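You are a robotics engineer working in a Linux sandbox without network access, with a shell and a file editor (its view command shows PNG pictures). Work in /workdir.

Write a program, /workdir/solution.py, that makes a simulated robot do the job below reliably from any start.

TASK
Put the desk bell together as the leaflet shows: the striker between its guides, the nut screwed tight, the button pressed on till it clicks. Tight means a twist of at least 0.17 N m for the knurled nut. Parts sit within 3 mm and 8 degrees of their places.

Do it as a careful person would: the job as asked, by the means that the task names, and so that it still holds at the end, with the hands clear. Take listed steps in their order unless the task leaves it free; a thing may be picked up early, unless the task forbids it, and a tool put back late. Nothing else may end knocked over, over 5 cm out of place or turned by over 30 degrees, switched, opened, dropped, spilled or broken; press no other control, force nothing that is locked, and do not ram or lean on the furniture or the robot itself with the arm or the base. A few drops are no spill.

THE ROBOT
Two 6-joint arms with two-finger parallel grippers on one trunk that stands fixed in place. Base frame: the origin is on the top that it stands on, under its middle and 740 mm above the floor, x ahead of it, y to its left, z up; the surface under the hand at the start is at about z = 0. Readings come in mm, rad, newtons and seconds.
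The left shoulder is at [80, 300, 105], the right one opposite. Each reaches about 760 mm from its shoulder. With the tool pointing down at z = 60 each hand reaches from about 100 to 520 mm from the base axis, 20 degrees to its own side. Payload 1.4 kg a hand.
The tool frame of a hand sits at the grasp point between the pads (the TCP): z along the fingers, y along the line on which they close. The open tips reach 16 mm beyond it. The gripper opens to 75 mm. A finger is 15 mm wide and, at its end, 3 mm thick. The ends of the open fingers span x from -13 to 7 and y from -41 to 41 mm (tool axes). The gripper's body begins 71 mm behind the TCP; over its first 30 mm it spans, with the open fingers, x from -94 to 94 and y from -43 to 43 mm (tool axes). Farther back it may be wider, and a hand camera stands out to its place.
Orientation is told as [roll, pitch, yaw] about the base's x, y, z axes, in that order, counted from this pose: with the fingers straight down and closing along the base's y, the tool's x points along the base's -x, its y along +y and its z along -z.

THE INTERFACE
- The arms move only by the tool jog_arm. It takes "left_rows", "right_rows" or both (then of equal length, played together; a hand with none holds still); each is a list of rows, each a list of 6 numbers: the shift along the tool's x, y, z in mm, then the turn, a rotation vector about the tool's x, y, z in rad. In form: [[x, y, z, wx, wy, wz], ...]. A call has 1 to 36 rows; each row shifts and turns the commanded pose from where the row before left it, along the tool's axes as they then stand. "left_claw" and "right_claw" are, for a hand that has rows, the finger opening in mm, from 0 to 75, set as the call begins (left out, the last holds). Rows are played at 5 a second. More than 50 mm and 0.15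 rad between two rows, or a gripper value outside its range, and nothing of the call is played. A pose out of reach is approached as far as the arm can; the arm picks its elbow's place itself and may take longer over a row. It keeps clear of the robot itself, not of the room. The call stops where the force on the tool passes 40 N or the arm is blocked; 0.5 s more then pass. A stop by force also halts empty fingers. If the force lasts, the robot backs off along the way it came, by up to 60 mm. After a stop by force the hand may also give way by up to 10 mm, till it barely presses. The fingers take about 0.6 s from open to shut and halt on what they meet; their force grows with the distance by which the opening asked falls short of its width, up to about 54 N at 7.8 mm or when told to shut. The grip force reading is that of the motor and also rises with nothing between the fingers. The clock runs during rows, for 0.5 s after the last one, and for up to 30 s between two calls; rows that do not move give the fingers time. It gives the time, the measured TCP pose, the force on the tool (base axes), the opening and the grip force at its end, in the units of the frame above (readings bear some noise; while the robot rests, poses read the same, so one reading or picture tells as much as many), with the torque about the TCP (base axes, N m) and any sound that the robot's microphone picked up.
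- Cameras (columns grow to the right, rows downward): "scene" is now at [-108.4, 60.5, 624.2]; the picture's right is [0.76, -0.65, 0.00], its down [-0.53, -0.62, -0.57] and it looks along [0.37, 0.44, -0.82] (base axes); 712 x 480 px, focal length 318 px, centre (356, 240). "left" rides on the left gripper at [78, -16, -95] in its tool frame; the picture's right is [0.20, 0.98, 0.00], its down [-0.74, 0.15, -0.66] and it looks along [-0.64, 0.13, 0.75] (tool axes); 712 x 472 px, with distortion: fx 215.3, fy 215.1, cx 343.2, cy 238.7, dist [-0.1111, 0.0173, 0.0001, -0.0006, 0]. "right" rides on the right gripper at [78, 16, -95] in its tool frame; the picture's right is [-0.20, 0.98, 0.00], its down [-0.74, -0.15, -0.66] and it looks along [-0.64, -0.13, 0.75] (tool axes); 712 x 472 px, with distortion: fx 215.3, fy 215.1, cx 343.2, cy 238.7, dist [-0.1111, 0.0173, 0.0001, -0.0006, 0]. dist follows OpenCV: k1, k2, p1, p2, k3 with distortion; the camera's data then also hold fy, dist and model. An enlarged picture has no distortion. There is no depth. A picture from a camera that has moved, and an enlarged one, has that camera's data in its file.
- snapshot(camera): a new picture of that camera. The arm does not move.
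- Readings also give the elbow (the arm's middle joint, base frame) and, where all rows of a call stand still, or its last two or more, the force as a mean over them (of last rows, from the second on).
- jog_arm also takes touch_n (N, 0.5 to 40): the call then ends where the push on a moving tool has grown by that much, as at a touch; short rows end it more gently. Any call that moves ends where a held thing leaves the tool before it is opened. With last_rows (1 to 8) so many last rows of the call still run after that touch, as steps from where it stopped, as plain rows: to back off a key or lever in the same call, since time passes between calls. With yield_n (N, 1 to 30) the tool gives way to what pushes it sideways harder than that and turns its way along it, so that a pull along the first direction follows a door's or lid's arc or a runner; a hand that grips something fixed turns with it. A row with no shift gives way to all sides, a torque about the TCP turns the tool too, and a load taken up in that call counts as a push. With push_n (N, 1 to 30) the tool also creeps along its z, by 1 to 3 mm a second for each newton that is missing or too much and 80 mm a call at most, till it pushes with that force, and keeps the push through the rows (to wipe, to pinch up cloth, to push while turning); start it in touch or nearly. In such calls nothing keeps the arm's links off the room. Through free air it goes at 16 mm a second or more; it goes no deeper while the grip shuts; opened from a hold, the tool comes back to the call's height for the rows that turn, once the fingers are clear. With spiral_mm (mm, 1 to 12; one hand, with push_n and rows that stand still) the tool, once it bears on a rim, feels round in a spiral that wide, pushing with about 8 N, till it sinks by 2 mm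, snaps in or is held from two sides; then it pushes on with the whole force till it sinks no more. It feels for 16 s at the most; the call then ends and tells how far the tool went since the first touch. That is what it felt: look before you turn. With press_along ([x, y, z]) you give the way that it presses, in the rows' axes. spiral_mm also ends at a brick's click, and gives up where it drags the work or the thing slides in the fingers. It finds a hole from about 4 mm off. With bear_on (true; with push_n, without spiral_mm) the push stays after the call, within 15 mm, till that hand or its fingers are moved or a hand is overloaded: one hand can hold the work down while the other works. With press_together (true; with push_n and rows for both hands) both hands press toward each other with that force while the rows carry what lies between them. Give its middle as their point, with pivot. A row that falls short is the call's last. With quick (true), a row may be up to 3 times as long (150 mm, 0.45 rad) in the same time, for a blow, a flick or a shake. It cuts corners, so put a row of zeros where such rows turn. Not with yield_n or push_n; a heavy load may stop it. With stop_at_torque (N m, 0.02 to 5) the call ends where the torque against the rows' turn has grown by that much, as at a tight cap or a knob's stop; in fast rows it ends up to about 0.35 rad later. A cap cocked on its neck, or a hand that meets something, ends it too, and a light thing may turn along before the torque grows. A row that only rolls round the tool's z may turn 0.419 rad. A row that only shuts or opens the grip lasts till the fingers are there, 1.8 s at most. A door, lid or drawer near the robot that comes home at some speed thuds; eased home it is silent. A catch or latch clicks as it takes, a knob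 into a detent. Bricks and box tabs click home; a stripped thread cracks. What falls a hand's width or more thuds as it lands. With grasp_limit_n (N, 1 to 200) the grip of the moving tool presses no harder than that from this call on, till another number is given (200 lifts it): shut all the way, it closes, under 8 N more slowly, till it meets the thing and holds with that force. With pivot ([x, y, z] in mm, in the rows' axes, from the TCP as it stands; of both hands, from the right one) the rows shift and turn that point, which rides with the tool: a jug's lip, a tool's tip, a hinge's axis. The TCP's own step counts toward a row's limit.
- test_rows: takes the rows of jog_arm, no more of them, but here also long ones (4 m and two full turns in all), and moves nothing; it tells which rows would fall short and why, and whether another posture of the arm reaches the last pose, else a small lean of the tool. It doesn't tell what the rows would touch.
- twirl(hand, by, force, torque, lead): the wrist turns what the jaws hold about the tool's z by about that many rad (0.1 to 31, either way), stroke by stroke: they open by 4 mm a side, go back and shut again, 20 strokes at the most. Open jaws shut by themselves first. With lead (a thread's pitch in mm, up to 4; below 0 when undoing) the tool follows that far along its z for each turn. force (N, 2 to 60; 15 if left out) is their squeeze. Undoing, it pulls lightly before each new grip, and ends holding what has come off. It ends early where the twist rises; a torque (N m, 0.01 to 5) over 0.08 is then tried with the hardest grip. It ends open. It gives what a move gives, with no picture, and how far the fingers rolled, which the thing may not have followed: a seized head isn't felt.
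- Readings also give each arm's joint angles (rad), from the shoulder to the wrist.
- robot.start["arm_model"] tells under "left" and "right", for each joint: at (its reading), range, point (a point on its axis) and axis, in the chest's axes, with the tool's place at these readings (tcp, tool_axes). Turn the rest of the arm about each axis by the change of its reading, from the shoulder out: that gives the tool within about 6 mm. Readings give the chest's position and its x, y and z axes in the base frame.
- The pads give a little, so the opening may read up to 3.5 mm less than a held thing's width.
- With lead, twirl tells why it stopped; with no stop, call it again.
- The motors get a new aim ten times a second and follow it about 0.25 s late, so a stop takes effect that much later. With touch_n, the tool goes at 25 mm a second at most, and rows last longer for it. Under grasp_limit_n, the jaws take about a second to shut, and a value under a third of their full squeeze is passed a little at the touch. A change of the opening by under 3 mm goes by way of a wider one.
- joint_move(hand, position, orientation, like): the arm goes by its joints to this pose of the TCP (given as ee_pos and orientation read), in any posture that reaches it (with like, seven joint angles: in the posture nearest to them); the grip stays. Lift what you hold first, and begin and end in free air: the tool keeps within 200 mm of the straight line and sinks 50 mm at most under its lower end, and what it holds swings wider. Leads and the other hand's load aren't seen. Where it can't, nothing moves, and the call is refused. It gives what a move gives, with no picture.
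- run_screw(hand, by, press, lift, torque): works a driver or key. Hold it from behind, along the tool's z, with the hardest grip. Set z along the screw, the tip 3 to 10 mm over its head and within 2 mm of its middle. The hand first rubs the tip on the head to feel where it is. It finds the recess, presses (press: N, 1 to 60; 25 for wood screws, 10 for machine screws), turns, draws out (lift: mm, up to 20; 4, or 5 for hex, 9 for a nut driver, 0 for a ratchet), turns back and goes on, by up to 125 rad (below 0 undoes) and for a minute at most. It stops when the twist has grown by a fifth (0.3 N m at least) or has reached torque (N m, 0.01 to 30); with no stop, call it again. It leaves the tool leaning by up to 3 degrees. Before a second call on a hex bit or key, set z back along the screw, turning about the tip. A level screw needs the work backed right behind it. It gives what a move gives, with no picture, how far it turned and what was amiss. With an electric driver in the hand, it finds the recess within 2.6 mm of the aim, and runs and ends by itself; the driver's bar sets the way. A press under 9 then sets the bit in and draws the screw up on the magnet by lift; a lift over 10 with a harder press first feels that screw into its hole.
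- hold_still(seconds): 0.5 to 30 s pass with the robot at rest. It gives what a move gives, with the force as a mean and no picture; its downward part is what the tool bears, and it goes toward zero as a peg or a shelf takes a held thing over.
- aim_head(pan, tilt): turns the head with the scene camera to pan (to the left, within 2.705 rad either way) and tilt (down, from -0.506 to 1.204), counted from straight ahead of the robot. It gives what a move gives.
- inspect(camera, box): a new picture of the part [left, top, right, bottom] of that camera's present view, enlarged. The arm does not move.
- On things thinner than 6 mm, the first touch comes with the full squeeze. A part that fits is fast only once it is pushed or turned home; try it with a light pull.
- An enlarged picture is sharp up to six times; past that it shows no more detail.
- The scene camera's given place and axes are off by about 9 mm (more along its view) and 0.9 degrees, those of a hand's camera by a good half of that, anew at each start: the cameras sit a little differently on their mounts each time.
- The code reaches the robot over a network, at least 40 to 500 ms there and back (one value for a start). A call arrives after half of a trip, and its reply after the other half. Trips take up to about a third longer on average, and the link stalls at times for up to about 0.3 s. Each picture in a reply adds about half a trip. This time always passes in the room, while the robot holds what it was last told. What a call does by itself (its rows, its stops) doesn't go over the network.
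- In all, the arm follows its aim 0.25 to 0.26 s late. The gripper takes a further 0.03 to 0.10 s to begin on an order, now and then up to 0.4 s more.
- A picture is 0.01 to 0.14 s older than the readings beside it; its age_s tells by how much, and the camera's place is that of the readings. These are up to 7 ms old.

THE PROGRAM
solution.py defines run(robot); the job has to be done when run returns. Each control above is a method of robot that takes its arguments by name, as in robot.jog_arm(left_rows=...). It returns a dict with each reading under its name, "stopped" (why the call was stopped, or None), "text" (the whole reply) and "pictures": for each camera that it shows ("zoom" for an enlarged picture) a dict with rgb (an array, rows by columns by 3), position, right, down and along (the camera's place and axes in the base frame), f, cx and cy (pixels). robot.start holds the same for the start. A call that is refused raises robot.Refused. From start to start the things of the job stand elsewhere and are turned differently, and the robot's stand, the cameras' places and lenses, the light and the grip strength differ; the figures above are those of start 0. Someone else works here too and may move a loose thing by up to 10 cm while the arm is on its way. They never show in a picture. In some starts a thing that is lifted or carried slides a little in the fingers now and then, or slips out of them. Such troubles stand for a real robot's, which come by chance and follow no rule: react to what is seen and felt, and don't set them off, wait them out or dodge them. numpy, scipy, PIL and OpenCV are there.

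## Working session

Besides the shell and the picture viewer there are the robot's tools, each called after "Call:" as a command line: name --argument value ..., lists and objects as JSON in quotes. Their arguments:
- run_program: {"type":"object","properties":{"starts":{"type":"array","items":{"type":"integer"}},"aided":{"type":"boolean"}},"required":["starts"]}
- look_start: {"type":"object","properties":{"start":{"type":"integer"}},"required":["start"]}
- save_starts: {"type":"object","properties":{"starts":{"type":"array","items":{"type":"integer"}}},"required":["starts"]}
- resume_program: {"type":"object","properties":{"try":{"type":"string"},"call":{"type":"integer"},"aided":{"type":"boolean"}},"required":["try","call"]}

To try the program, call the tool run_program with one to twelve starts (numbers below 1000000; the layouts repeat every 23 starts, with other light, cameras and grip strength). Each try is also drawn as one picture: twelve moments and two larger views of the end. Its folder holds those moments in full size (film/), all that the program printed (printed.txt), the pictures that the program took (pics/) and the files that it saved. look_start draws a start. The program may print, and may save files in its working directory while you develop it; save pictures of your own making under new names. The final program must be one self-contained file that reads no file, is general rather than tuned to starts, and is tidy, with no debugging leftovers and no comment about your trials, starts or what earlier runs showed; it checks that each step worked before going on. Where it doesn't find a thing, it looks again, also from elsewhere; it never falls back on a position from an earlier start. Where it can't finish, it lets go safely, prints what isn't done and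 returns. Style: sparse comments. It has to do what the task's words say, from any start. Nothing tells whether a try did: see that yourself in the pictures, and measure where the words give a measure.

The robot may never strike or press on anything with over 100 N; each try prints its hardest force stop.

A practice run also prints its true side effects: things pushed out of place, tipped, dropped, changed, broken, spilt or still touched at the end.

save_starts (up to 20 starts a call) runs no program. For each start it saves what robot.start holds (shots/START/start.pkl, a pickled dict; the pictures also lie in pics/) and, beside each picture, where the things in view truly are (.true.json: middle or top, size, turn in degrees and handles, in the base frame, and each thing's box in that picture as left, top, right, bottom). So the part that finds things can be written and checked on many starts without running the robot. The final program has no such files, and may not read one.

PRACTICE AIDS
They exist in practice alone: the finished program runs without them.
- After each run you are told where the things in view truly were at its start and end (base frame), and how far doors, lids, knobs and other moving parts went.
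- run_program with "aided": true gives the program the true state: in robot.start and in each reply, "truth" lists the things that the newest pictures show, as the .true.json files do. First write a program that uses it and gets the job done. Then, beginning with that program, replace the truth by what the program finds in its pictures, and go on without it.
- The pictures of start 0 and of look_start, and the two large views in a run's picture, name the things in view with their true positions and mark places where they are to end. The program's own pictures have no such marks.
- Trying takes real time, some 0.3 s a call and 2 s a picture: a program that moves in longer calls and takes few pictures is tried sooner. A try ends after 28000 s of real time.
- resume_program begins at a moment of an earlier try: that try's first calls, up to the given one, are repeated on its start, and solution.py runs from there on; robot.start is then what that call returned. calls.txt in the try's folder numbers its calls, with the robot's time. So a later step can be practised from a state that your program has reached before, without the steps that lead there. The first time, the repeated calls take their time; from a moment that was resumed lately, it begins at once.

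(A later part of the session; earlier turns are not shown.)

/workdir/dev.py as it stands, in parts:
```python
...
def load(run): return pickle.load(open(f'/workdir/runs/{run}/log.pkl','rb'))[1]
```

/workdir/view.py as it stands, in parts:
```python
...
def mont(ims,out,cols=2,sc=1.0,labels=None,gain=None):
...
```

```bash
cd /workdir && cat dev.py geo.py geo2.py cal1.py tab.py view.py && python tab.py | head -80
```

```text
exec(open('/workdir/kin.py').read()); exec(open('/workdir/vis.py').read())
from view import mont
import pickle
np.set_printoptions(precision=2,suppress=True,linewidth=170)
def campose(p):
    return pose(Rot.from_matrix(np.c_[p['right'],p['down'],p['along']]).as_matrix(),p['position'])
def overlay(v,items,gain=1.3,crop=None,up=1):
    im=(255*np.clip(v.rgb/255.*gain,0,1)**0.75).astype(np.uint8)
    im=cv2.resize(im,None,fx=up,fy=up,interpolation=cv2.INTER_CUBIC)
    U=[]
    for it in items:
        P,u,n=v.draw(it[0],it[1],it[2] if len(it)>2 else ())
        U.append(u)
        for x in (u+0.5)*up-0.5: im[int(round(x[1])),int(round(x[0]))]=(0,255,0)
    if crop is not None and len(np.concatenate(U)):
        U=np.concatenate(U); c=(U.min(0)+U.max(0))/2*up; h=int((U.max(0)-U.min(0)).max()*up*0.58)+4
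        im=cv2.resize(cv2.getRectSubPix(im,(2*h,2*h),(float(int(c[0]))+.5,float(int(c[1]))+.5)),(crop,crop),interpolation=cv2.INTER_AREA if 2*h>crop else cv2.INTER_NEAREST)
    return im
def scaled(T,s,mid):
    m=T[:3,:3]@mid+T[:3,3]; T=T.copy(); T[:3,3]+=m*(s-1); return T
def fitgeo(make,p,free,views,Ts,lean=0.1,reaches=(6,4,3,2,2),hid=None,spin=1e-3,sig=1.0):
    p=np.array(p,float); p0=p.copy(); Ts=list(Ts); T00=list(Ts)
    for reach in reaches:
        S=make(p); Sd=[make(p+0.01*np.eye(len(p))[i]) for i in free]
        H=np.eye(len(free))/sig**2; b=(p0-p)[free]/sig**2; qs=[]
        for vi,v in enumerate(views):
            h=hid[vi] if hid else ()
            Ts[vi],q=v.refine(S,Ts[vi],lean=lean,spin=spin,reaches=(reach,reach),prior=T00[vi],hiding=h); T=Ts[vi]; qs.append(q)
            P,u,n=v.draw(S,T,h); kept=v.kept
            off,g=v.probe(u,n,reach); w=0.3*g**2/(g**2+0.07**2)/(1+(off/(0.3*reach))**2)**2
            X=P@T[:3,:3].T+T[:3,3]
            a=np.c_[n,-(n*X[:,:2]).sum(1)/X[:,2]]*(v.f/X[:,2:])@T[:3,:3]
            Jp=np.c_[a,np.cross(P,a)]
            Js=np.array([((np.concatenate([d.points(*s.ids) if isinstance(s,Lathe) else d.P for s,d in zip(S,D)])[kept]-P)*a).sum(1)/0.01 for D in Sd]).T
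            A=Jp.T@(Jp*w[:,None])+np.diag(1/np.r_[30,30,30,lean,lean,spin]**2); B=Jp.T@(Js*w[:,None])
            H+=Js.T@(Js*w[:,None])-B.T@np.linalg.solve(A,B); b+=Js.T@(w*off)
        p[free]+=np.linalg.solve(H,b)
        print(reach,p,round(np.mean(qs),3))
    print('sd',np.sqrt(np.diag(np.linalg.inv(H))))
    return p,Ts
def load(run): return pickle.load(open(f'/workdir/runs/{run}/log.pkl','rb'))[1]
from dev import *
import sys
def foot(p):
    R,h0,r1,h1,r2,h2,rp,zt,r3,ch,rc,rb,zc,zth,gx0,gx1,gy0,gy1,gz=p
    return [Lathe([(0,0,0),(R,0,0),(R,h0,1),(r1,h1,0),(r2,h2,0),(0,h2,0)],step=1.2),Lathe([(0,h2,0),(rp,h2,0),(rp,zth,1),(rp,zt-ch,0),(r3,zt,1),(rc,zt,1),(rb,zt-zc,1),(rb,20,0),(0,20,0)],step=0.5)]
def tube(p):
    R,H,rc,rb,zc=p
    return [Lathe([(rc,0,0),(R,0,0),(R,H,1),(rc,H,1),(rb,H-zc,1),(rb,zc,0)],step=0.5)]
def washer(p):
    R,H,rb=p
    return [Lathe([(rb,0,0),(R,0,0),(R,H,1),(rb,H,1)],step=0.5)]
def striker(p):
    R,H,rc,rb,zc,d,rh,hh,rt,zt=p
    return [Lathe([(rc,0,0),(R,0,0),(R,H,1),(rc,H,1),(rb,H-zc,1),(rb,zc,0)],step=0.5),Lathe([(0,0,0),(rh,0,0),(rh,hh-zt,0),(rt,hh,1),(0,hh,0)],at=(d,0,0),step=0.5)]
def gong(p):
    R,h0,H,rh=p[:4]
    A=np.linspace(0,np.arccos(rh/R),16)
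    return [Lathe([(R-1.5,0,0),(R,0,0)]+[(R*np.cos(a),h0+(H-h0)*np.sin(a)+p[4]*np.sin(2*a),i==15) for i,a in enumerate(A)]+[(rh,h0+(H-h0)*np.sin(A[-1])-1.5,0)],step=0.9)]
def button(p):
    R,h0,r1,H=p
    return [Lathe([(0,0,0),(R,0,0),(R,h0,1),(r1,H,0),(0,H,0)],step=0.5)]
def plunger(p):
    rs,z1,rc,z2,rp,z3,rt,H=p
    return [Lathe([(0,19,0),(rs,19,0),(rs,z1,0),(rc,z1,0),(rc,z2,1),(rp,z2,0),(rp,z3,0),(rt,H,1),(0,H,0)],step=0.4)]
def do(make,p,free,shots,X,yaw=None,lean=0.03,span=130,reaches=(5,4,3,3,2,2),show=3):
    S=make(p); V=[];Ts=[]
    for s in shots:
        v=View(s[3]); T0=inv(campose(s[3]))@pose(rot([0.02*-1,0.01,0])@rot([0,0,np.radians(yaw or 0)]),X)
        c=v.seek(S,[scaled(T0,k,[0,0,5]) for k in np.arange(0.82,1.2,0.03)],span)
        T,q=max((v.refine(S,x[1],lean=lean,spin=0.1 if yaw else 1e-3,reaches=(8,5,3,2)) for x in c),key=lambda a:a[1])
        V.append(v);Ts.append(T)
    p,Ts=fitgeo(make,p,free,V,Ts,reaches=reaches,lean=lean,spin=0.1 if yaw else 1e-3)
    S=make(p)
    for s,T in list(zip(shots,Ts))[:show]: W=campose(s[3])@T; print('   ',W[:3,3],W[:3,2]*57.3)
    return [overlay(v,[(S,T)],crop=420,up=2) for v,T in list(zip(V,Ts))[:show]]
if __name__=='__main__':
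    a=load('009_start0'); b=load('007_start0'); c=load('009_start23')
    ims=[]
    print('foot');do(foot,[42,6.2,36,11,26,12.5,5,55,4.05,1.0,3.3,2.3,1.0,42.3,0,0,0,0,0],[1,3,5,6,7,8,9,10,11,12,13],[b[1],b[4],b[35],a[6],a[10]]+[s for s in a+c if s[0]=='cal'][::3],[376,316,0],lean=0.1,reaches=(2,2,2,2))
    print('spacer');ims+=do(tube,[8.25,22,6.4,5.5,0.9],[0,2,3,4],[b[10],a[14],a[12],c[14],c[12],a[8]],[422,439,0],show=2)
    print('nut');ims+=do(tube,[12.2,10,5.9,5.1,0.8],[1,2,3,4],[b[24],a[9],b[26],a[13],c[9],c[13]],[257,392,0],show=2)
    print('washer');ims+=do(washer,[11,4,5.4],[1,2],[b[12],a[15],b[14],a[16],c[16],c[15]],[515,464,14],show=2)
    print('striker');ims+=do(striker,[8.5,4,6.2,5.3,0.9,18.5,6,15,4,2],[1,2,3,4,5,6,7,8,9],[b[8],a[11],b[6],a[7],c[7],c[11]],[341,417,0],yaw=178,show=2)
    print('gong');ims+=do(gong,[29,3,28.4,5.5,0],[1,2,3,4],[b[28],a[18],b[30],c[18]],[199,180,0],show=2)
    print('button');ims+=do(button,[8,10,5,12],[1],[b[32]],[155,297,0],show=1)
    print('plunger');ims+=do(plunger,[2,39,4.5,49,2,54,1.2,55],[0,1,3,4,5,6],[b[17],b[21],a[17],c[17]],[581,539,8],show=1)
    mont(ims,'tmp/m0.png',4)
from geo import *
class Wire:
    def __init__(self,lines,counts=None):
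        self.counts=counts or [max(1,int(np.linalg.norm(np.subtract(b,a))/0.5)) for a,b in lines]
        self.P=np.concatenate([np.array(a)+np.outer((np.arange(k)+0.5)/k,np.subtract(b,a)) for (a,b),k in zip(lines,self.counts)])
        self.D=np.concatenate([np.tile(unit(np.subtract(b,a)),(k,1)) for (a,b),k in zip(lines,self.counts)])
    def edges(self,eye): return self.P,self.D
    def holds(self,X): return np.zeros(X.shape[:-1],bool)
def fing(p,w):
    ax,bx,bz,cx,cz,dx,dy,dz,ex,ey,ez,fx,fy,y0=p
    L=[];C=[]
    for s in (-1,1):
        f=lambda x,y,z:(x,s*(w/2+y),z)
        A,B,Cc,D,E,F=f(ax,y0,-15),f(bx,y0,bz),f(cx,y0,cz),f(dx,dy,dz),f(ex,ey,ez),f(fx,fy,-38)
        L+=[(D,E),(E,F)];C+=[30,40]
        if w>5: L+=[(Cc,D)];C+=[5]
        if w>38 or (s>0 and w>15): L+=[(A,B),(B,Cc)]; C+=[50,16]
    return [Wire(L,C)]
Rc=np.array([[0.2022, 0.9793, 0.0], [-0.7386, 0.153, -0.6565], [-0.643, 0.1325, 0.7543]])
M0=pose(Rot.from_matrix(Rc.T).as_matrix(),[78,-16,-95])
from scipy.optimize import least_squares
p=np.array([-29.1,-5,15.5,6.3,15.7,6.8,2.8,15.8,6.8,7.7,-11.3,7,19,0.])
runs=[load('009_start0'),load('009_start23')]
W=[75,60,40,20,8,0]
V=[[View(s[3]) for s in r[:6]] for r in runs]
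MT=[np.array([2,2,5.5,0.001,-0.0097,-0.0054]),np.array([1.1,3.7,-6,-0.0005,-0.005,0])]
def TT(m): return inv(M0@pose(rot(m[3:]),m[:3]))
m=[x.copy() for x in MT]
for k in range(2):
    c=V[k][0].seek(fing(p,75),[scaled(TT(m[k]),s,[0,0,10]) for s in np.arange(0.9,1.1,0.02)],60)
    D=inv(M0)@inv(c[0][1]); m[k]=np.r_[D[:3,3],rotvec(D[:3,:3])]; print(m[k])
for reach in (14,14,10,8,5,3,3,2,2):
    obs=[]
    for k in range(2):
        for v,w in zip(V[k],W):
            P,u,n=v.draw(fing(p,w),TT(m[k])); off,g=v.probe(u,n,reach)
            obs.append((k,v,w,v.kept,n,(u*n).sum(1)+off,g/(g+0.1)))
    def res(x):
        R=[]
        for k,v,w,kept,n,goal,g in obs:
            T=TT(x[14+6*k:20+6*k]); X=fing(x[:14],w)[0].P[kept]@T[:3,:3].T+T[:3,3]
            R.append(g*((v.pixel(X)*n).sum(1)-goal))
        pri=[(x[7]-15.8)*30,(x[5]-6.7)*30,(x[8]-x[5])*10,(x[11]-x[5])*1,(x[2]-x[4])*3,(x[4]-x[7])*3,x[13]*1]
        for k in range(2): pri+=list((x[17+6*k:20+6*k]-MT[k][3:])/0.01)
        return np.r_[np.concatenate(R),pri]
    r=least_squares(res,np.r_[p,m[0],m[1]],loss='cauchy',f_scale=max(0.6,0.3*reach),x_scale='jac',max_nfev=12); p=r.x[:14]; m=[r.x[14:20],r.x[20:26]]
print(p,np.median(np.abs(r.fun))); print(m[0]*[1,1,1,1e3,1e3,1e3],m[1]*[1,1,1,1e3,1e3,1e3])
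for k in range(2):
    for v,w in zip(V[k],W):
        T,q=v.refine(fing(p,w),TT(m[k]),lean=0.003,spin=0.003,reaches=(3,2,2)); print(w,(inv(TT(m[k]))@T)[:3,3],round(q,2),end=' | ')
    print()
ims=[overlay(V[0][i],[(fing(p,W[i]),TT(m[0]))],crop=560,up=1,gain=2) for i in (0,3,5)]
# guides
S=foot([42,6.2,36,11.2,26,12.5,4.9,55,3.9,1.4,3.35,2.44,1.18,42.4,0,0,0,0,0])
def withg(p): 
    x0,x1,y0,y1,z=p
    def box(a,b): return [((x0,a,z),(x1,a,z)),((x0,b,z),(x1,b,z)),((x0,a,z),(x0,b,z)),((x1,a,z),(x1,b,z))]
    return foot([42,6.2,36,11.2,26,12.5,4.9,55,3.9,1.4,3.35,2.44,1.18,42.4,0,0,0,0,0])+[Wire(box(y0,y1)+box(-y0,-y1),[16,16,3,3]*2)]
b=load('007_start0')
g=[12.8,23.1,6.4,8.9,18.4]
Vs=[];Ts=[]
for s in [b[1],b[4],b[35],runs[0][6],runs[0][10]]+[s for s in runs[0]+runs[1] if s[0]=='cal'][::4]:
    v=View(s[3]); T0=inv(campose(s[3]))@pose(rot([0,0,np.radians(-32.5)]),[376,316,0])
    c=v.seek(S,[scaled(T0,k,[0,0,10]) for k in np.arange(0.85,1.16,0.03)],120)
    T,q=max((v.refine(S,x[1],lean=0.1,reaches=(12,8,5,3,2,2)) for x in c),key=lambda a:a[1])
    T,q=max((v.refine(withg(g),T@pose(rot([0,0,a]),[0,0,0]),lean=0.01,spin=0.03,reaches=(4,3,2)) for a in np.arange(-0.15,0.16,0.03)),key=lambda a:a[1])
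    Vs.append(v);Ts.append(T)
g,Ts=fitgeo(withg,g,[0,1,2,3,4],Vs,Ts,spin=0.05,reaches=(3,3,2,2,2,2))
ims+=[overlay(Vs[i],[(withg(g)[1:],Ts[i])],crop=560,up=2) for i in (0,1,2)]
mont(ims,'tmp/m0.png',3)
from dev import *
from scipy.optimize import least_squares
out=pickle.load(open('tmp/cal.pkl','rb'))
def grav(ch,q):
    T,ax,pt=ch.frames(q)
    hand=(T@[-35,0,-110,1])[:3]
    m=[(1,(pt[1]+pt[2])/2,1.4),(2,(pt[2]+pt[3])/2,1.0),(3,pt[4],0.45),(4,pt[5],0.4),(5,hand,0.8)]
    return np.array([sum(np.cross(c-pt[j],[0,0,-9.81*w])@ax[j]/1000 for l,c,w in m if l>=j) for j in range(6)])
for st,D in out.items():
    ch=Chain(pickle.load(open(f'shots/{st}/start.pkl','rb')))
    M0=pose(Rot.from_matrix(np.mean([d[4][:3,:3] for d in D],0)).as_matrix(),np.mean([d[4][:3,3] for d in D],0))
    G=np.array([grav(ch,d[0]) for d in D]); Dr=np.array([np.clip((d[1]-d[0])/0.01,-1,1) for d in D])
    print('grav',G.mean(0),G.std(0))
    names=['off']*6+['mt']*3+['mr']*3+['F']*3+['flex']*6+['play']*6+['gain']*6+['tilt']*2+['f']
    def res(x,use,sig):
        p=np.zeros(len(names)); p[use]=x; R=[]
        for d,g,dr in zip(D,G,Dr):
            q=d[0]+(p[:6]+p[15:21]*g+p[21:27]*dr+p[27:33]*(d[0]-ch.q0))/1000
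            C=pose(rot([p[33]/1000,p[34]/1000,0]),[0,0,0])@ch.fk(q)@M0@pose(rot(p[9:12]/1000),p[6:9])
            T=d[2].copy(); T[2,3]*=1+p[35]/1000
            W=C@T
            R.append(np.r_[(W@[0,0,30,1])[:3]-p[12:15]-[376,316,30],W[:2,2]*150])
        return np.r_[np.ravel(R),x/sig*0.5]
    SIG=np.r_[np.ones(6)*30,np.ones(3)*5,np.ones(3)*10,0.4,0.4,0.1,np.ones(6)*10,np.ones(6)*5,np.ones(6)*20,10,10,10]
    for sets in (['mt','mr','F'],['off','mt','mr','F'],['off','mt','mr','F','flex'],['off','mt','mr','F','flex','play'],['off','mt','mr','F','flex','play','f'],['off','mt','mr','F','flex','play','gain','tilt','f']):
        use=[i for i,n in enumerate(names) if n in sets]
        r=least_squares(res,np.zeros(len(use)),args=(use,SIG[use]))
        e=r.fun[:len(D)*5].reshape(-1,5)
        print(st,'rms',np.sqrt((e**2).mean(0)),' '.join(f"{n}={r.x[[k for k,i in enumerate(use) if names[i]==n]].round(1)}" for n in sets))
import json,pickle,glob
import numpy as np
for s in list(range(26))+[46,47]:
    T={}
    for c in ['scene','left','right']:
        for t in json.load(open(f'shots/{s}/pics/000_{c}.true.json'))['things']: T[t['name']]=t
    st=pickle.load(open(f'shots/{s}/start.pkl','rb'))
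    print(s,'L',st['left_ee_pos'],st['left_orientation'],'R',st['right_ee_pos'],st['right_orientation'],'head',st['head pan, tilt'],st['pictures']['scene']['position'],st['pictures']['scene']['f'], st['arm_model']['left']['point'][0], st['arm_model']['right']['point'][0])
    print('    ',' | '.join(f"{n.split()[-1]} {[int(x) for x in t['centre']]} {int(t['yaw'])} t{t['tilt']}" for n,t in T.items()))
    print('    ',' | '.join(f"{n.split()[-1]} {[int(x) for x in t['size']]}" for n,t in T.items()))
import pickle,sys,cv2,numpy as np
def mont(ims,out,cols=2,sc=1.0,labels=None,gain=None):
    o=[]
    for k,im in enumerate(ims):
        im=np.ascontiguousarray(im[...,::-1]) if im.ndim==3 else cv2.cvtColor(im,cv2.COLOR_GRAY2BGR)
        if gain: im=(255*np.clip(im/255.*gain,0,1)**0.75).astype(np.uint8)
        im=cv2.resize(im,None,fx=sc,fy=sc,interpolation=cv2.INTER_AREA if sc<1 else cv2.INTER_CUBIC)
        if labels: cv2.putText(im,str(labels[k]),(3,12),0,0.45,(0,255,255),1)
        o.append(im)
    h=max(i.shape[0] for i in o);w=max(i.shape[1] for i in o)
    M=np.zeros(((len(o)+cols-1)//cols*h,cols*w,3),np.uint8)
    for k,i in enumerate(o): M[k//cols*h:k//cols*h+i.shape[0],k%cols*w:k%cols*w+i.shape[1]]=i
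    cv2.imwrite(out,M)
0 L [399.8, 292.2, 129.2] [-0.019, -0.003, 0.005] R [304.9, -248.0, 301.9] [0.347, -0.997, -0.19] head [0.866, 0.958] [-108.4   60.5  624.2] 317.7 [60.0, 300.0, -40.9] [60.0, -300.0, -40.9]
     foot [376, 316, 28] -31 t0 | striker [333, 417, 8] 178 t0 | spacer [422, 439, 11] 176 t0 | washer [515, 464, 16] -131 t0 | gong [199, 180, 14] 120 t0 | plunger [581, 539, 36] -131 t2 | nut [257, 392, 5] -163 t0 | button [155, 297, 6] 129 t0 | leaflet [563, 111, 133] -135 t0 | board [548, 502, 13] -131 t0
     foot [84, 84, 55] | striker [33, 17, 15] | spacer [17, 16, 22] | washer [22, 21, 4] | gong [58, 58, 28] | plunger [9, 9, 55] | nut [25, 24, 10] | button [16, 16, 12] | leaflet [420, 193, 265] | board [150, 60, 26]
1 L [186.9, 628.2, 112.1] [-0.007, 0.009, 0.023] R [304.1, -247.6, 303.2] [0.353, -0.997, -0.195] head [0.817, 0.998] [-107.4   55.9  621.1] 270.7 [60.0, 300.0, -40.9] [60.0, -300.0, -40.9]
     foot [280, 373, 28] -81 t0 | striker [419, 412, 8] 60 t0 | spacer [530, 391, 11] -171 t0 | gong [242, 221, 14] 153 t0 | plunger [578, 538, 36] -152 t2 | nut [311, 278, 5] -50 t0 | button [144, 317, 6] -152 t0 | board [534, 515, 13] -152 t0
     foot [84, 84, 55] | striker [33, 17, 15] | spacer [17, 16, 22] | gong [58, 58, 28] | plunger [9, 9, 55] | nut [25, 24, 10] | button [16, 16, 12] | board [150, 60, 26]
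2 L [157.2, 537.9, 132.3] [-0.012, 0.019, 0.014] R [303.2, -248.6, 303.3] [0.347, -1.0, -0.192] head [0.874, 0.918] [-107.2   63.   627.5] 354.4 [60.0, 300.0, -40.9] [60.0, -300.0, -40.9]
     foot [413, 333, 28] 160 t0 | striker [418, 502, 8] -34 t0 | spacer [273, 352, 11] 157 t0 | washer [490, 439, 16] -155 t0 | gong [307, 270, 14] -77 t0 | plunger [581, 480, 36] -155 t2 | nut [230, 397, 5] -108 t0 | button [128, 243, 6] -107 t0 | board [536, 460, 13] -155 t0
     foot [84, 84, 55] | striker [33, 17, 15] | spacer [17, 16, 22] | washer [22, 21, 4] | gong [58, 58, 28] | plunger [9, 9, 55] | nut [25, 24, 10] | button [16, 16, 12] | board [150, 60, 26]
< truncated lines 220-223 >
...[60.0, 300.0, -40.9] [60.0, -300.0, -40.9]
     foot [406, 314, 28] 146 t0 | striker [445, 419, 8] -57 t0 | spacer [330, 610, 11] 2 t0 | gong [266, 244, 14] -13 t0 | nut [224, 367, 5] 73 t0 | button [109, 219, 6] 23 t0 | leaflet [631, 203, 133] -133 t0 | board [557, 476, 13] -118 t0
     foot [84, 84, 55] | striker [33, 17, 15] | spacer [17, 16, 22] | gong [58, 58, 28] | nut [25, 24, 10] | button [16, 16, 12] | leaflet [420, 193, 265] | board [150, 60, 26]
5 L [157.6, 536.3, 138.0] [-0.016, 0.016, 0.017] R [303.9, -248.1, 302.7] [0.351, -0.995, -0.197] head [0.291, 1.04] [-89.6  21.2 617.9] 352.2 [60.0, 300.0, -40.9] [60.0, -300.0, -40.9]
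     foot [257, 363, 28] -12 t0 | striker [418, 524, 8] 160 t0 | spacer [468, 331, 11] -111 t0 | washer [541, 447, 16] -112 t0 | gong [394, 283, 14] -27 t0 | plunger [578, 539, 36] -112 t2 | nut [209, 231, 5] -144 t0 | button [137, 335, 6] 11 t0 | board [559, 494, 13] -112 t0
     foot [84, 84, 55] | striker [33, 17, 15] | spacer [17, 16, 22] | washer [22, 21, 4] | gong [58, 58, 28] | plunger [9, 9, 55] | nut [25, 24, 10] | button [16, 16, 12] | board [150, 60, 26]
6 L [398.4, 291.9, 135.9] [-0.021, 0.002, 0.007] R [303.7, -247.7, 302.3] [0.353, -0.991, -0.195] head [0.63, 0.96] [-95.8  46.8 624.2] 364.3 [60.0, 300.0, -40.9] [60.0, -300.0, -40.9]
     foot [262, 364, 28] 149 t0 | striker [441, 408, 8] 125 t0 | spacer [336, 428, 11] -52 t0 | washer [478, 504, 16] -102 t0 | gong [416, 307, 14] 150 t0 | plunger [500, 601, 36] -102 t2 | nut [300, 237, 5] -137 t0 | button [154, 204, 6] -72 t0 | leaflet [553, 121, 133] -132 t0 | board [488, 553, 13] -102 t0
     foot [84, 84, 55] | striker [33, 17, 15] | spacer [17, 16, 22] | washer [22, 21, 4] | gong [58, 58, 28] | plunger [9, 9, 55] | nut [25, 24, 10] | button [16, 16, 12] | leaflet [420, 193, 265] | board [150, 60, 26]
7 L [398.3, 291.7, 131.2] [-0.024, 0.003, 0.004] R [302.7, -243.6, 302.5] [0.375, -0.991, -0.192] head [0.637, 1.026] [-100.1   44.4  618.9] 340.8 [60.0, 300.0, -40.9] [60.0, -300.0, -40.9]
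     foot [290, 346, 28] -85 t0 | striker [271, 460, 8] 160 t0 | spacer [484, 540, 11] -20 t0 | washer [441, 347, 16] -118 t0 | gong [238, 207, 14] 8 t0 | plunger [488, 434, 36] -118 t2 | nut [171, 108, 5] -104 t0 | button [162, 189, 6] -135 t0 | board [464, 391, 13] -118 t0 | leaflet [490, 101, 133] -125 t0
     foot [84, 84, 55] | striker [33, 17, 15] | spacer [17, 16, 22] | washer [22, 21, 4] | gong [58, 58, 28] | plunger [9, 9, 55] | nut [25, 24, 10] | button [16, 16, 12] | board [150, 60, 26] | leaflet [420, 193, 265]
8 L [399.5, 292.5, 130.5] [-0.017, 0.0, 0.005] R [302.4, -243.8, 303.4] [0.377, -0.993, -0.196] head [0.923, 1.014] [-114.5   60.2  619.9] 271.7 [60.0, 300.0, -40.9] [60.0, -300.0, -40.9]
     foot [221, 127, 28] 98 t0 | striker [299, 369, 8] 177 t0 | spacer [363, 449, 11] -25 t0 | washer [310, 279, 16] -153 t0 | gong [148, 241, 14] 55 t0 | plunger [398, 325, 36] -153 t2 | nut [115, 70, 5] 23 t0 | button [-8, 249, 6] -35 t0 | board [354, 302, 13] -153 t0 | leaflet [357, -45, 133] -147 t0
     foot [84, 84, 55] | striker [33, 17, 15] | spacer [17, 16, 22] | washer [22, 21, 4] | gong [58, 58, 28] | plunger [9, 9, 55] | nut [25, 24, 10] | button [16, 16, 12] | board [150, 60, 26] | leaflet [420, 193, 265]
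9 L [399.9, 291.8, 128.4] [-0.021, -0.002, 0.007] R [297.1, -248.1, 283.1] [0.344, -0.914, -0.206] head [0.178, 0.997] [-84.4  13.6 621.2] 325.9 [60.0, 300.0, -40.9] [60.0, -300.0, -40.9]
     foot [200, 138, 28] 132 t0 | spacer [318, 335, 11] -152 t0 | washer [384, 278, 16] -132 t0 | gong [287, 236, 14] -117 t0 | plunger [450, 352, 36] -132 t2 | nut [147, 216, 5] -34 t0 | button [107, 28, 6] 168 t0 | board [417, 315, 13] -132 t0 | leaflet [368, -33, 133] -138 t0
     foot [84, 84, 55] | spacer [17, 16, 22] | washer [22, 21, 4] | gong [58, 58, 28] | plunger [9, 9, 55] | nut [25, 24, 10] | button [16, 16, 12] | board [150, 60, 26] | leaflet [420, 193, 265]
10 L [398.1, 292.4, 140.1] [-0.021, 0.002, 0.009] R [304.2, -247.3, 301.5] [0.354, -0.991, -0.195] head [0.22, 1.037] [-88.   16.  618.2] 360.6 [60.0, 300.0, -40.9] [60.0, -300.0, -40.9]
     foot [235, 174, 28] -118 t0 | striker [172, 316, 8] -123 t0 | spacer [140, 221, 11] 76 t0 | washer [412, 274, 16] -108 t0 | gong [170, 70, 14] -14 t0 | plunger [442, 368, 36] -108 t2 | nut [80, 136, 5] 11 t0 | button [23, 166, 6] -121 t0 | board [427, 321, 13] -108 t0 | leaflet [445, 30, 133] -123 t0
     foot [84, 84, 55] | striker [33, 17, 15] | spacer [17, 16, 22] | washer [22, 21, 4] | gong [58, 58, 28] | plunger [9, 9, 55] | nut [25, 24, 10] | button [16, 16, 12] | board [150, 60, 26] | leaflet [420, 193, 265]
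11 L [157.5, 535.5, 125.8] [-0.019, 0.016, 0.016] R [302.8, -243.2, 302.2] [0.379, -0.988, -0.194] head [0.421, 0.789] [-77.6  36.7 638.7] 269.2 [60.0, 300.0, -40.9] [60.0, -300.0, -40.9]
     foot [421, 333, 28] -166 t0 | striker [278, 403, 8] -177 t0 | spacer [422, 522, 11] -174 t0 | gong [289, 193, 14] 55 t0 | nut [212, 389, 5] -33 t0 | button [166, 196, 6] -71 t0 | leaflet [470, 96, 133] -129 t0 | board [577, 440, 13] -168 t0
     foot [84, 84, 55] | striker [33, 17, 15] | spacer [17, 16, 22] | gong [58, 58, 28] | nut [25, 24, 10] | button [16, 16, 12] | leaflet [420, 193, 265] | board [150, 60, 26]
12 L [157.7, 536.8, 135.3] [-0.016, 0.016, 0.016] R [305.0, -247.5, 301.9] [0.365, -0.991, -0.213] head [0.435, 0.983] [-89.4  32.8 622.4] 330.6 [60.0, 300.0, -40.9] [60.0, -300.0, -40.9]
     foot [285, 145, 28] 62 t0 | striker [249, 495, 8] 167 t0 | spacer [583, 450, 11] 129 t0 | washer [384, 399, 16] -129 t0 | gong [259, 322, 14] 5 t0 | plunger [447, 476, 36] -129 t2 | nut [151, 196, 5] -159 t0 | button [101, 123, 6] 105 t0 | board [416, 438, 13] -129 t0 | leaflet [485, 40, 133] -139 t0
     foot [84, 84, 55] | striker [33, 17, 15] | spacer [17, 16, 22] | washer [22, 21, 4] | gong [58, 58, 28] | plunger [9, 9, 55] | nut [25, 24, 10] | button [16, 16, 12] | board [150, 60, 26] | leaflet [420, 193, 265]
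13 L [186.0, 626.6, 106.4] [-0.014, 0.014, 0.021] R [303.4, -243.1, 302.7] [0.377, -0.991, -0.192] head [0.969, 1.058] [-119.1   59.6  616.7] 296.1 [60.0, 300.0, -40.9] [60.0, -300.0, -40.9]
     foot [229, 451, 28] 60 t0 | striker [348, 485, 8] -7 t0 | spacer [418, 269, 11] -23 t0 | washer [445, 533, 16] -103 t0 | gong [372, 354, 14] -14 t0 | plunger [468, 630, 36] -103 t2 | nut [229, 332, 5] 110 t0 | button [190, 258, 6] 109 t0 | board [456, 582, 13] -103 t0
     foot [84, 84, 55] | striker [33, 17, 15] | spacer [17, 16, 22] | washer [22, 21, 4] | gong [58, 58, 28] | plunger [9, 9, 55] | nut [25, 24, 10] | button [16, 16, 12] | board [150, 60, 26]
14 L [306.1, 293.3, 120.2] [-0.019, 0.002, 0.009] R [398.7, -292.4, 125.5] [0.019, 0.007, -0.009] head [0.616, 1.18] [-109.2   36.   608.5] 300.5 [60.0, 300.0, -40.9] [60.0, -300.0, -40.9]
     foot [112, 118, 28] -159 t0 | striker [1, 240, 8] 149 t0 | spacer [103, 468, 11] 17 t0 | washer [244, 266, 16] -74 t0 | gong [224, 23, 14] 39 t0 | plunger [217, 362, 36] -74 t2 | nut [143, 23, 5] 119 t0 | button [101, -37, 6] 113 t0 | leaflet [436, 237, 133] -101 t0 | board [230, 315, 13] -74 t0 | hood [215, -550, 40] -90 t0 | cassette [95, -540, 14] -90 t0
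     foot [84, 84, 55] | striker [33, 17, 15] | spacer [17, 16, 22] | washer [22, 21, 4] | gong [58, 58, 28] | plunger [9, 9, 55] | nut [25, 24, 10] | button [16, 16, 12] | leaflet [420, 193, 265] | board [150, 60, 26] | hood [146, 86, 80] | cassette [130, 58, 28]
15 L [398.5, 291.7, 115.0] [-0.023, 0.004, 0.007] R [304.0, -247.3, 301.5] [0.351, -0.99, -0.192] head [0.375, 0.998] [-88.7  28.1 621.2] 291.2 [60.0, 300.0, -40.9] [60.0, -300.0, -40.9]
     foot [343, 260, 28] -42 t0 | striker [214, 327, 8] -77 t0 | spacer [321, 358, 11] 49 t0 | washer [444, 340, 16] -118 t0 | gong [170, 142, 14] 120 t0 | plunger [492, 428, 36] -118 t2 | nut [226, 255, 5] -114 t0 | button [70, 99, 6] 84 t0 | board [468, 384, 13] -118 t0 | leaflet [547, 172, 133] -131 t0
     foot [84, 84, 55] | striker [33, 17, 15] | spacer [17, 16, 22] | washer [22, 21, 4] | gong [58, 58, 28] | plunger [9, 9, 55] | nut [25, 24, 10] | button [16, 16, 12] | board [150, 60, 26] | leaflet [420, 193, 265]
16 L [399.7, 292.4, 111.3] [-0.017, -0.002, 0.009] R [304.6, -247.5, 302.4] [0.353, -0.995, -0.194] head [0.188, 1.025] [-86.6  14.1 619.2] 358.9 [60.0, 300.0, -40.9] [60.0, -300.0, -40.9]
     foot [423, 288, 28] 134 t0 | striker [326, 339, 8] -80 t0 | spacer [410, 406, 11] 54 t0 | washer [523, 378, 16] -121 t0 | gong [281, 100, 14] -28 t0 | nut [258, 337, 5] 150 t0 | button [120, 234, 6] 64 t0 | board [548, 420, 13] -121 t0 | leaflet [524, 91, 133] -127 t0
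     foot [84, 84, 55] | striker [33, 17, 15] | spacer [17, 16, 22] | washer [22, 21, 4] | gong [58, 58, 28] | nut [25, 24, 10] | button [16, 16, 12] | board [150, 60, 26] | leaflet [420, 193, 265]
17 L [157.1, 537.0, 124.3] [-0.014, 0.021, 0.014] R [304.6, -246.5, 302.9] [0.358, -0.997, -0.195] head [0.611, 0.791] [-86.2  51.7 638.5] 310.0 [60.0, 300.0, -40.9] [60.0, -300.0, -40.9]
     foot [363, 373, 28] 7 t0 | striker [251, 495, 8] -136 t0 | spacer [320, 581, 11] 171 t0 | washer [456, 446, 16] -152 t0 | gong [298, 224, 14] 15 t0 | nut [257, 400, 5] -118 t0 | button [278, 316, 6] -167 t0 | board [500, 470, 13] -152 t0
     foot [84, 84, 55] | striker [33, 17, 15] | spacer [17, 16, 22] | washer [22, 21, 4] | gong [58, 58, 28] | nut [25, 24, 10] | button [16, 16, 12] | board [150, 60, 26]
18 L [400.4, 292.8, 125.0] [-0.018, -0.007, 0.005] R [304.5, -245.6, 303.9] [0.363, -0.997, -0.196] head [0.525, 0.887] [-86.9  42.3 630.1] 293.8 [60.0, 300.0, -40.9] [60.0, -300.0, -40.9]
     foot [284, 239, 28] -50 t0 | striker [174, 290, 8] -14 t0 | spacer [333, 399, 11] -106 t0 | washer [376, 315, 16] -140 t0 | gong [187, 137, 14] 99 t0 | plunger [453, 379, 36] -140 t2 | nut [120, 212, 5] 175 t0 | button [104, 120, 6] 22 t0 | board [415, 347, 13] -140 t0 | leaflet [504, 59, 133] -130 t0
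     foot [84, 84, 55] | striker [33, 17, 15] | spacer [17, 16, 22] | washer [22, 21, 4] | gong [58, 58, 28] | plunger [9, 9, 55] | nut [25, 24, 10] | button [16, 16, 12] | board [150, 60, 26] | leaflet [420, 193, 265]
19 L [158.9, 537.8, 138.1] [-0.016, 0.011, 0.015] R [304.7, -246.8, 302.6] [0.356, -0.996, -0.195] head [0.513, 0.881] [-86.2  41.5 630.6] 302.1 [60.0, 300.0, -40.9] [60.0, -300.0, -40.9]
     foot [388, 360, 28] 60 t0 | striker [292, 490, 8] -35 t0 | spacer [202, 369, 11] 25 t0 | washer [551, 398, 16] -137 t0 | gong [342, 260, 14] -44 t0 | plunger [625, 465, 36] -137 t2 | nut [279, 387, 5] 124 t0 | button [123, 390, 6] -112 t0
     foot [84, 84, 55] | striker [33, 17, 15] | spacer [17, 16, 22] | washer [22, 21, 4] | gong [58, 58, 28] | plunger [9, 9, 55] | nut [25, 24, 10] | button [16, 16, 12]
20 L [400.4, 293.1, 124.4] [-0.015, -0.004, 0.01] R [304.2, -247.7, 300.9] [0.347, -0.989, -0.19] head [0.862, 0.993] [-109.9   58.5  621.4] 294.7 [60.0, 300.0, -40.9] [60.0, -300.0, -40.9]
     foot [273, 225, 28] -17 t0 | washer [398, 291, 16] -135 t0 | gong [250, 92, 14] -46 t0 | plunger [468, 361, 36] -135 t2 | nut [116, 151, 5] -142 t0 | button [201, 153, 6] -126 t0 | board [433, 327, 13] -135 t0 | leaflet [520, 99, 133] -135 t0
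     foot [84, 84, 55] | washer [22, 21, 4] | gong [58, 58, 28] | plunger [9, 9, 55] | nut [25, 24, 10] | button [16, 16, 12] | board [150, 60, 26] | leaflet [420, 193, 265]
21 L [157.7, 537.2, 128.7] [-0.017, 0.016, 0.014] R [304.2, -247.1, 301.3] [0.356, -0.99, -0.197] head [0.913, 0.794] [-105.    71.1  638.1] 278.3 [60.0, 300.0, -40.9] [60.0, -300.0, -40.9]
     foot [311, 268, 28] 136 t0 | striker [356, 585, 8] -26 t0 | spacer [264, 363, 11] -169 t0 | washer [471, 441, 16] -143 t0 | gong [330, 452, 14] 163 t0 | plunger [551, 501, 36] -143 t2 | nut [355, 347, 5] 81 t0 | button [195, 292, 6] -112 t0 | board [511, 471, 13] -143 t0
     foot [84, 84, 55] | striker [33, 17, 15] | spacer [17, 16, 22] | washer [22, 21, 4] | gong [58, 58, 28] | plunger [9, 9, 55] | nut [25, 24, 10] | button [16, 16, 12] | board [150, 60, 26]
22 L [157.1, 535.8, 123.8] [-0.021, 0.018, 0.014] R [304.4, -247.7, 303.1] [0.353, -0.998, -0.195] head [0.679, 0.761] [-86.5  59.2 638.5] 278.4 [60.0, 300.0, -40.9] [60.0, -300.0, -40.9]
     foot [430, 633, 28] 26 t0 | striker [342, 380, 8] 75 t0 | spacer [261, 423, 11] 35 t0 | gong [270, 297, 14] 64 t0 | nut [230, 161, 5] -53 t0 | button [291, 180, 6] -136 t0 | board [519, 378, 13] -123 t0
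     foot [84, 84, 55] | striker [33, 17, 15] | spacer [17, 16, 22] | gong [58, 58, 28] | nut [25, 24, 10] | button [16, 16, 12] | board [150, 60, 26]
23 L [400.1, 292.3, 129.1] [-0.019, -0.004, 0.005] R [305.0, -248.0, 302.2] [0.347, -0.997, -0.19] head [0.878, 0.841] [-104.2   67.   634. ] 310.0 [60.0, 300.0, -40.9] [60.0, -300.0, -40.9]
     foot [376, 316, 28] -31 t0 | striker [333, 417, 8] 178 t0 | spacer [422, 439, 11] 176 t0 | washer [515, 464, 16] -131 t0 | gong [199, 180, 14] 120 t0 | plunger [581, 539, 36] -131 t2 | nut [257, 392, 5] -163 t0 | button [155, 297, 6] 129 t0 | leaflet [563, 111, 133] -135 t0 | board [548, 502, 13] -131 t0
     foot [84, 84, 55] | striker [33, 17, 15] | spacer [17, 16, 22] | washer [22, 21, 4] | gong [58, 58, 28] | plunger [9, 9, 55] | nut [25, 24, 10] | button [16, 16, 12] | leaflet [420, 193, 265] | board [150, 60, 26]
24 L [187.0, 628.4, 111.9] [-0.007, 0.009, 0.023] R [304.2, -247.7, 303.1] [0.352, -0.997, -0.196] head [0.225, 0.74] [-69.6  20.7 643.2] 267.6 [60.0, 300.0, -40.9] [60.0, -300.0, -40.9]
     foot [280, 373, 28] -81 t0 | striker [419, 412, 8] 60 t0 | spacer [530, 391, 11] -171 t0 | gong [242, 221, 14] 153 t0 | nut [311, 278, 5] -50 t0 | button [144, 317, 6] -152 t0 | board [534, 515, 13] -152 t0
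     foot [84, 84, 55] | striker [33, 17, 15] | spacer [17, 16, 22] | gong [58, 58, 28] | nut [25, 24, 10] | button [16, 16, 12] | board [150, 60, 26]
25 L [157.4, 537.7, 132.2] [-0.012, 0.019, 0.014] R [303.1, -248.5, 303.2] [0.347, -1.0, -0.192] head [0.52, 0.909] [-88.2  41.1 628.2] 367.4 [60.0, 300.0, -40.9] [60.0, -300.0, -40.9]
     foot [413, 333, 28] 160 t0 | striker [418, 502, 8] -34 t0 | spacer [273, 352, 11] 157 t0 | washer [490, 439, 16] -155 t0 | gong [307, 270, 14] -77 t0 | plunger [581, 480, 36] -155 t2 | nut [230, 397, 5] -108 t0 | button [128, 243, 6] -107 t0 | board [536, 460, 13] -155 t0
     foot [84, 84, 55] | striker [33, 17, 15] | spacer [17, 16, 22] | washer [22, 21, 4] | gong [58, 58, 28] | plunger [9, 9, 55] | nut [25, 24, 10] | button [16, 16, 12] | board [150, 60, 26]
46 L [400.0, 292.3, 129.2] [-0.019, -0.003, 0.005] R [305.0, -248.1, 302.1] [0.347, -0.997, -0.191] head [0.298, 0.805] [-74.7  26.3 637.3] 283.1 [60.0, 300.0, -40.9] [60.0, -300.0, -40.9]
     foot [376, 316, 28] -31 t0 | striker [333, 417, 8] 178 t0 | spacer [422, 439, 11] 176 t0 | washer [515, 464, 16] -131 t0 | gong [199, 180, 14] 120 t0 | plunger [581, 539, 36] -131 t2 | nut [257, 392, 5] -163 t0 | button [155, 297, 6] 129 t0 | leaflet [563, 111, 133] -135 t0 | board [548, 502, 13] -131 t0
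```

```bash
cd /workdir && cat > tmp/v1.py <<'E'
import pickle,sys
sys.path.insert(0,'/workdir')
from view import mont
for s in (14,19):
    log,shots=pickle.load(open(f'runs/011_start{s}/log.pkl','rb'))
    mont([p['rgb'] for t,q,T,p in shots],f'tmp/m{s}.png',3,0.8,[t for t,q,T,p in shots])
    for t,q,T,p in shots: print(t,p['rgb'].shape,p['f'],p['cx'],p['cy'])
E
python tmp/v1.py
```

```text
scene (480, 712, 3) 300.5 356.0 240.0
szoom (480, 712, 3) 750.7 329.8 7.7
szoom (480, 712, 3) 884.8 357.5 235.6
szoom (480, 712, 3) 1033.5 491.9 403.4
hand (475, 712, 3) 179.2 344.4 240.6
hand (475, 712, 3) 179.2 344.4 240.6
hand (475, 712, 3) 179.2 344.4 240.6
hand (475, 712, 3) 179.2 344.4 240.6
hand (475, 712, 3) 179.2 344.4 240.6
scene (480, 712, 3) 302.1 356.0 240.0
szoom (480, 712, 3) 747.4 330.0 7.4
szoom (480, 712, 3) 884.2 356.0 234.1
szoom (480, 712, 3) 1039.1 491.9 403.4
hand (475, 712, 3) 179.2 344.4 240.6
hand (475, 712, 3) 179.2 344.4 240.6
hand (475, 712, 3) 179.2 344.4 240.6
hand (475, 712, 3) 179.2 344.4 240.6
hand (475, 712, 3) 179.2 344.4 240.6
```

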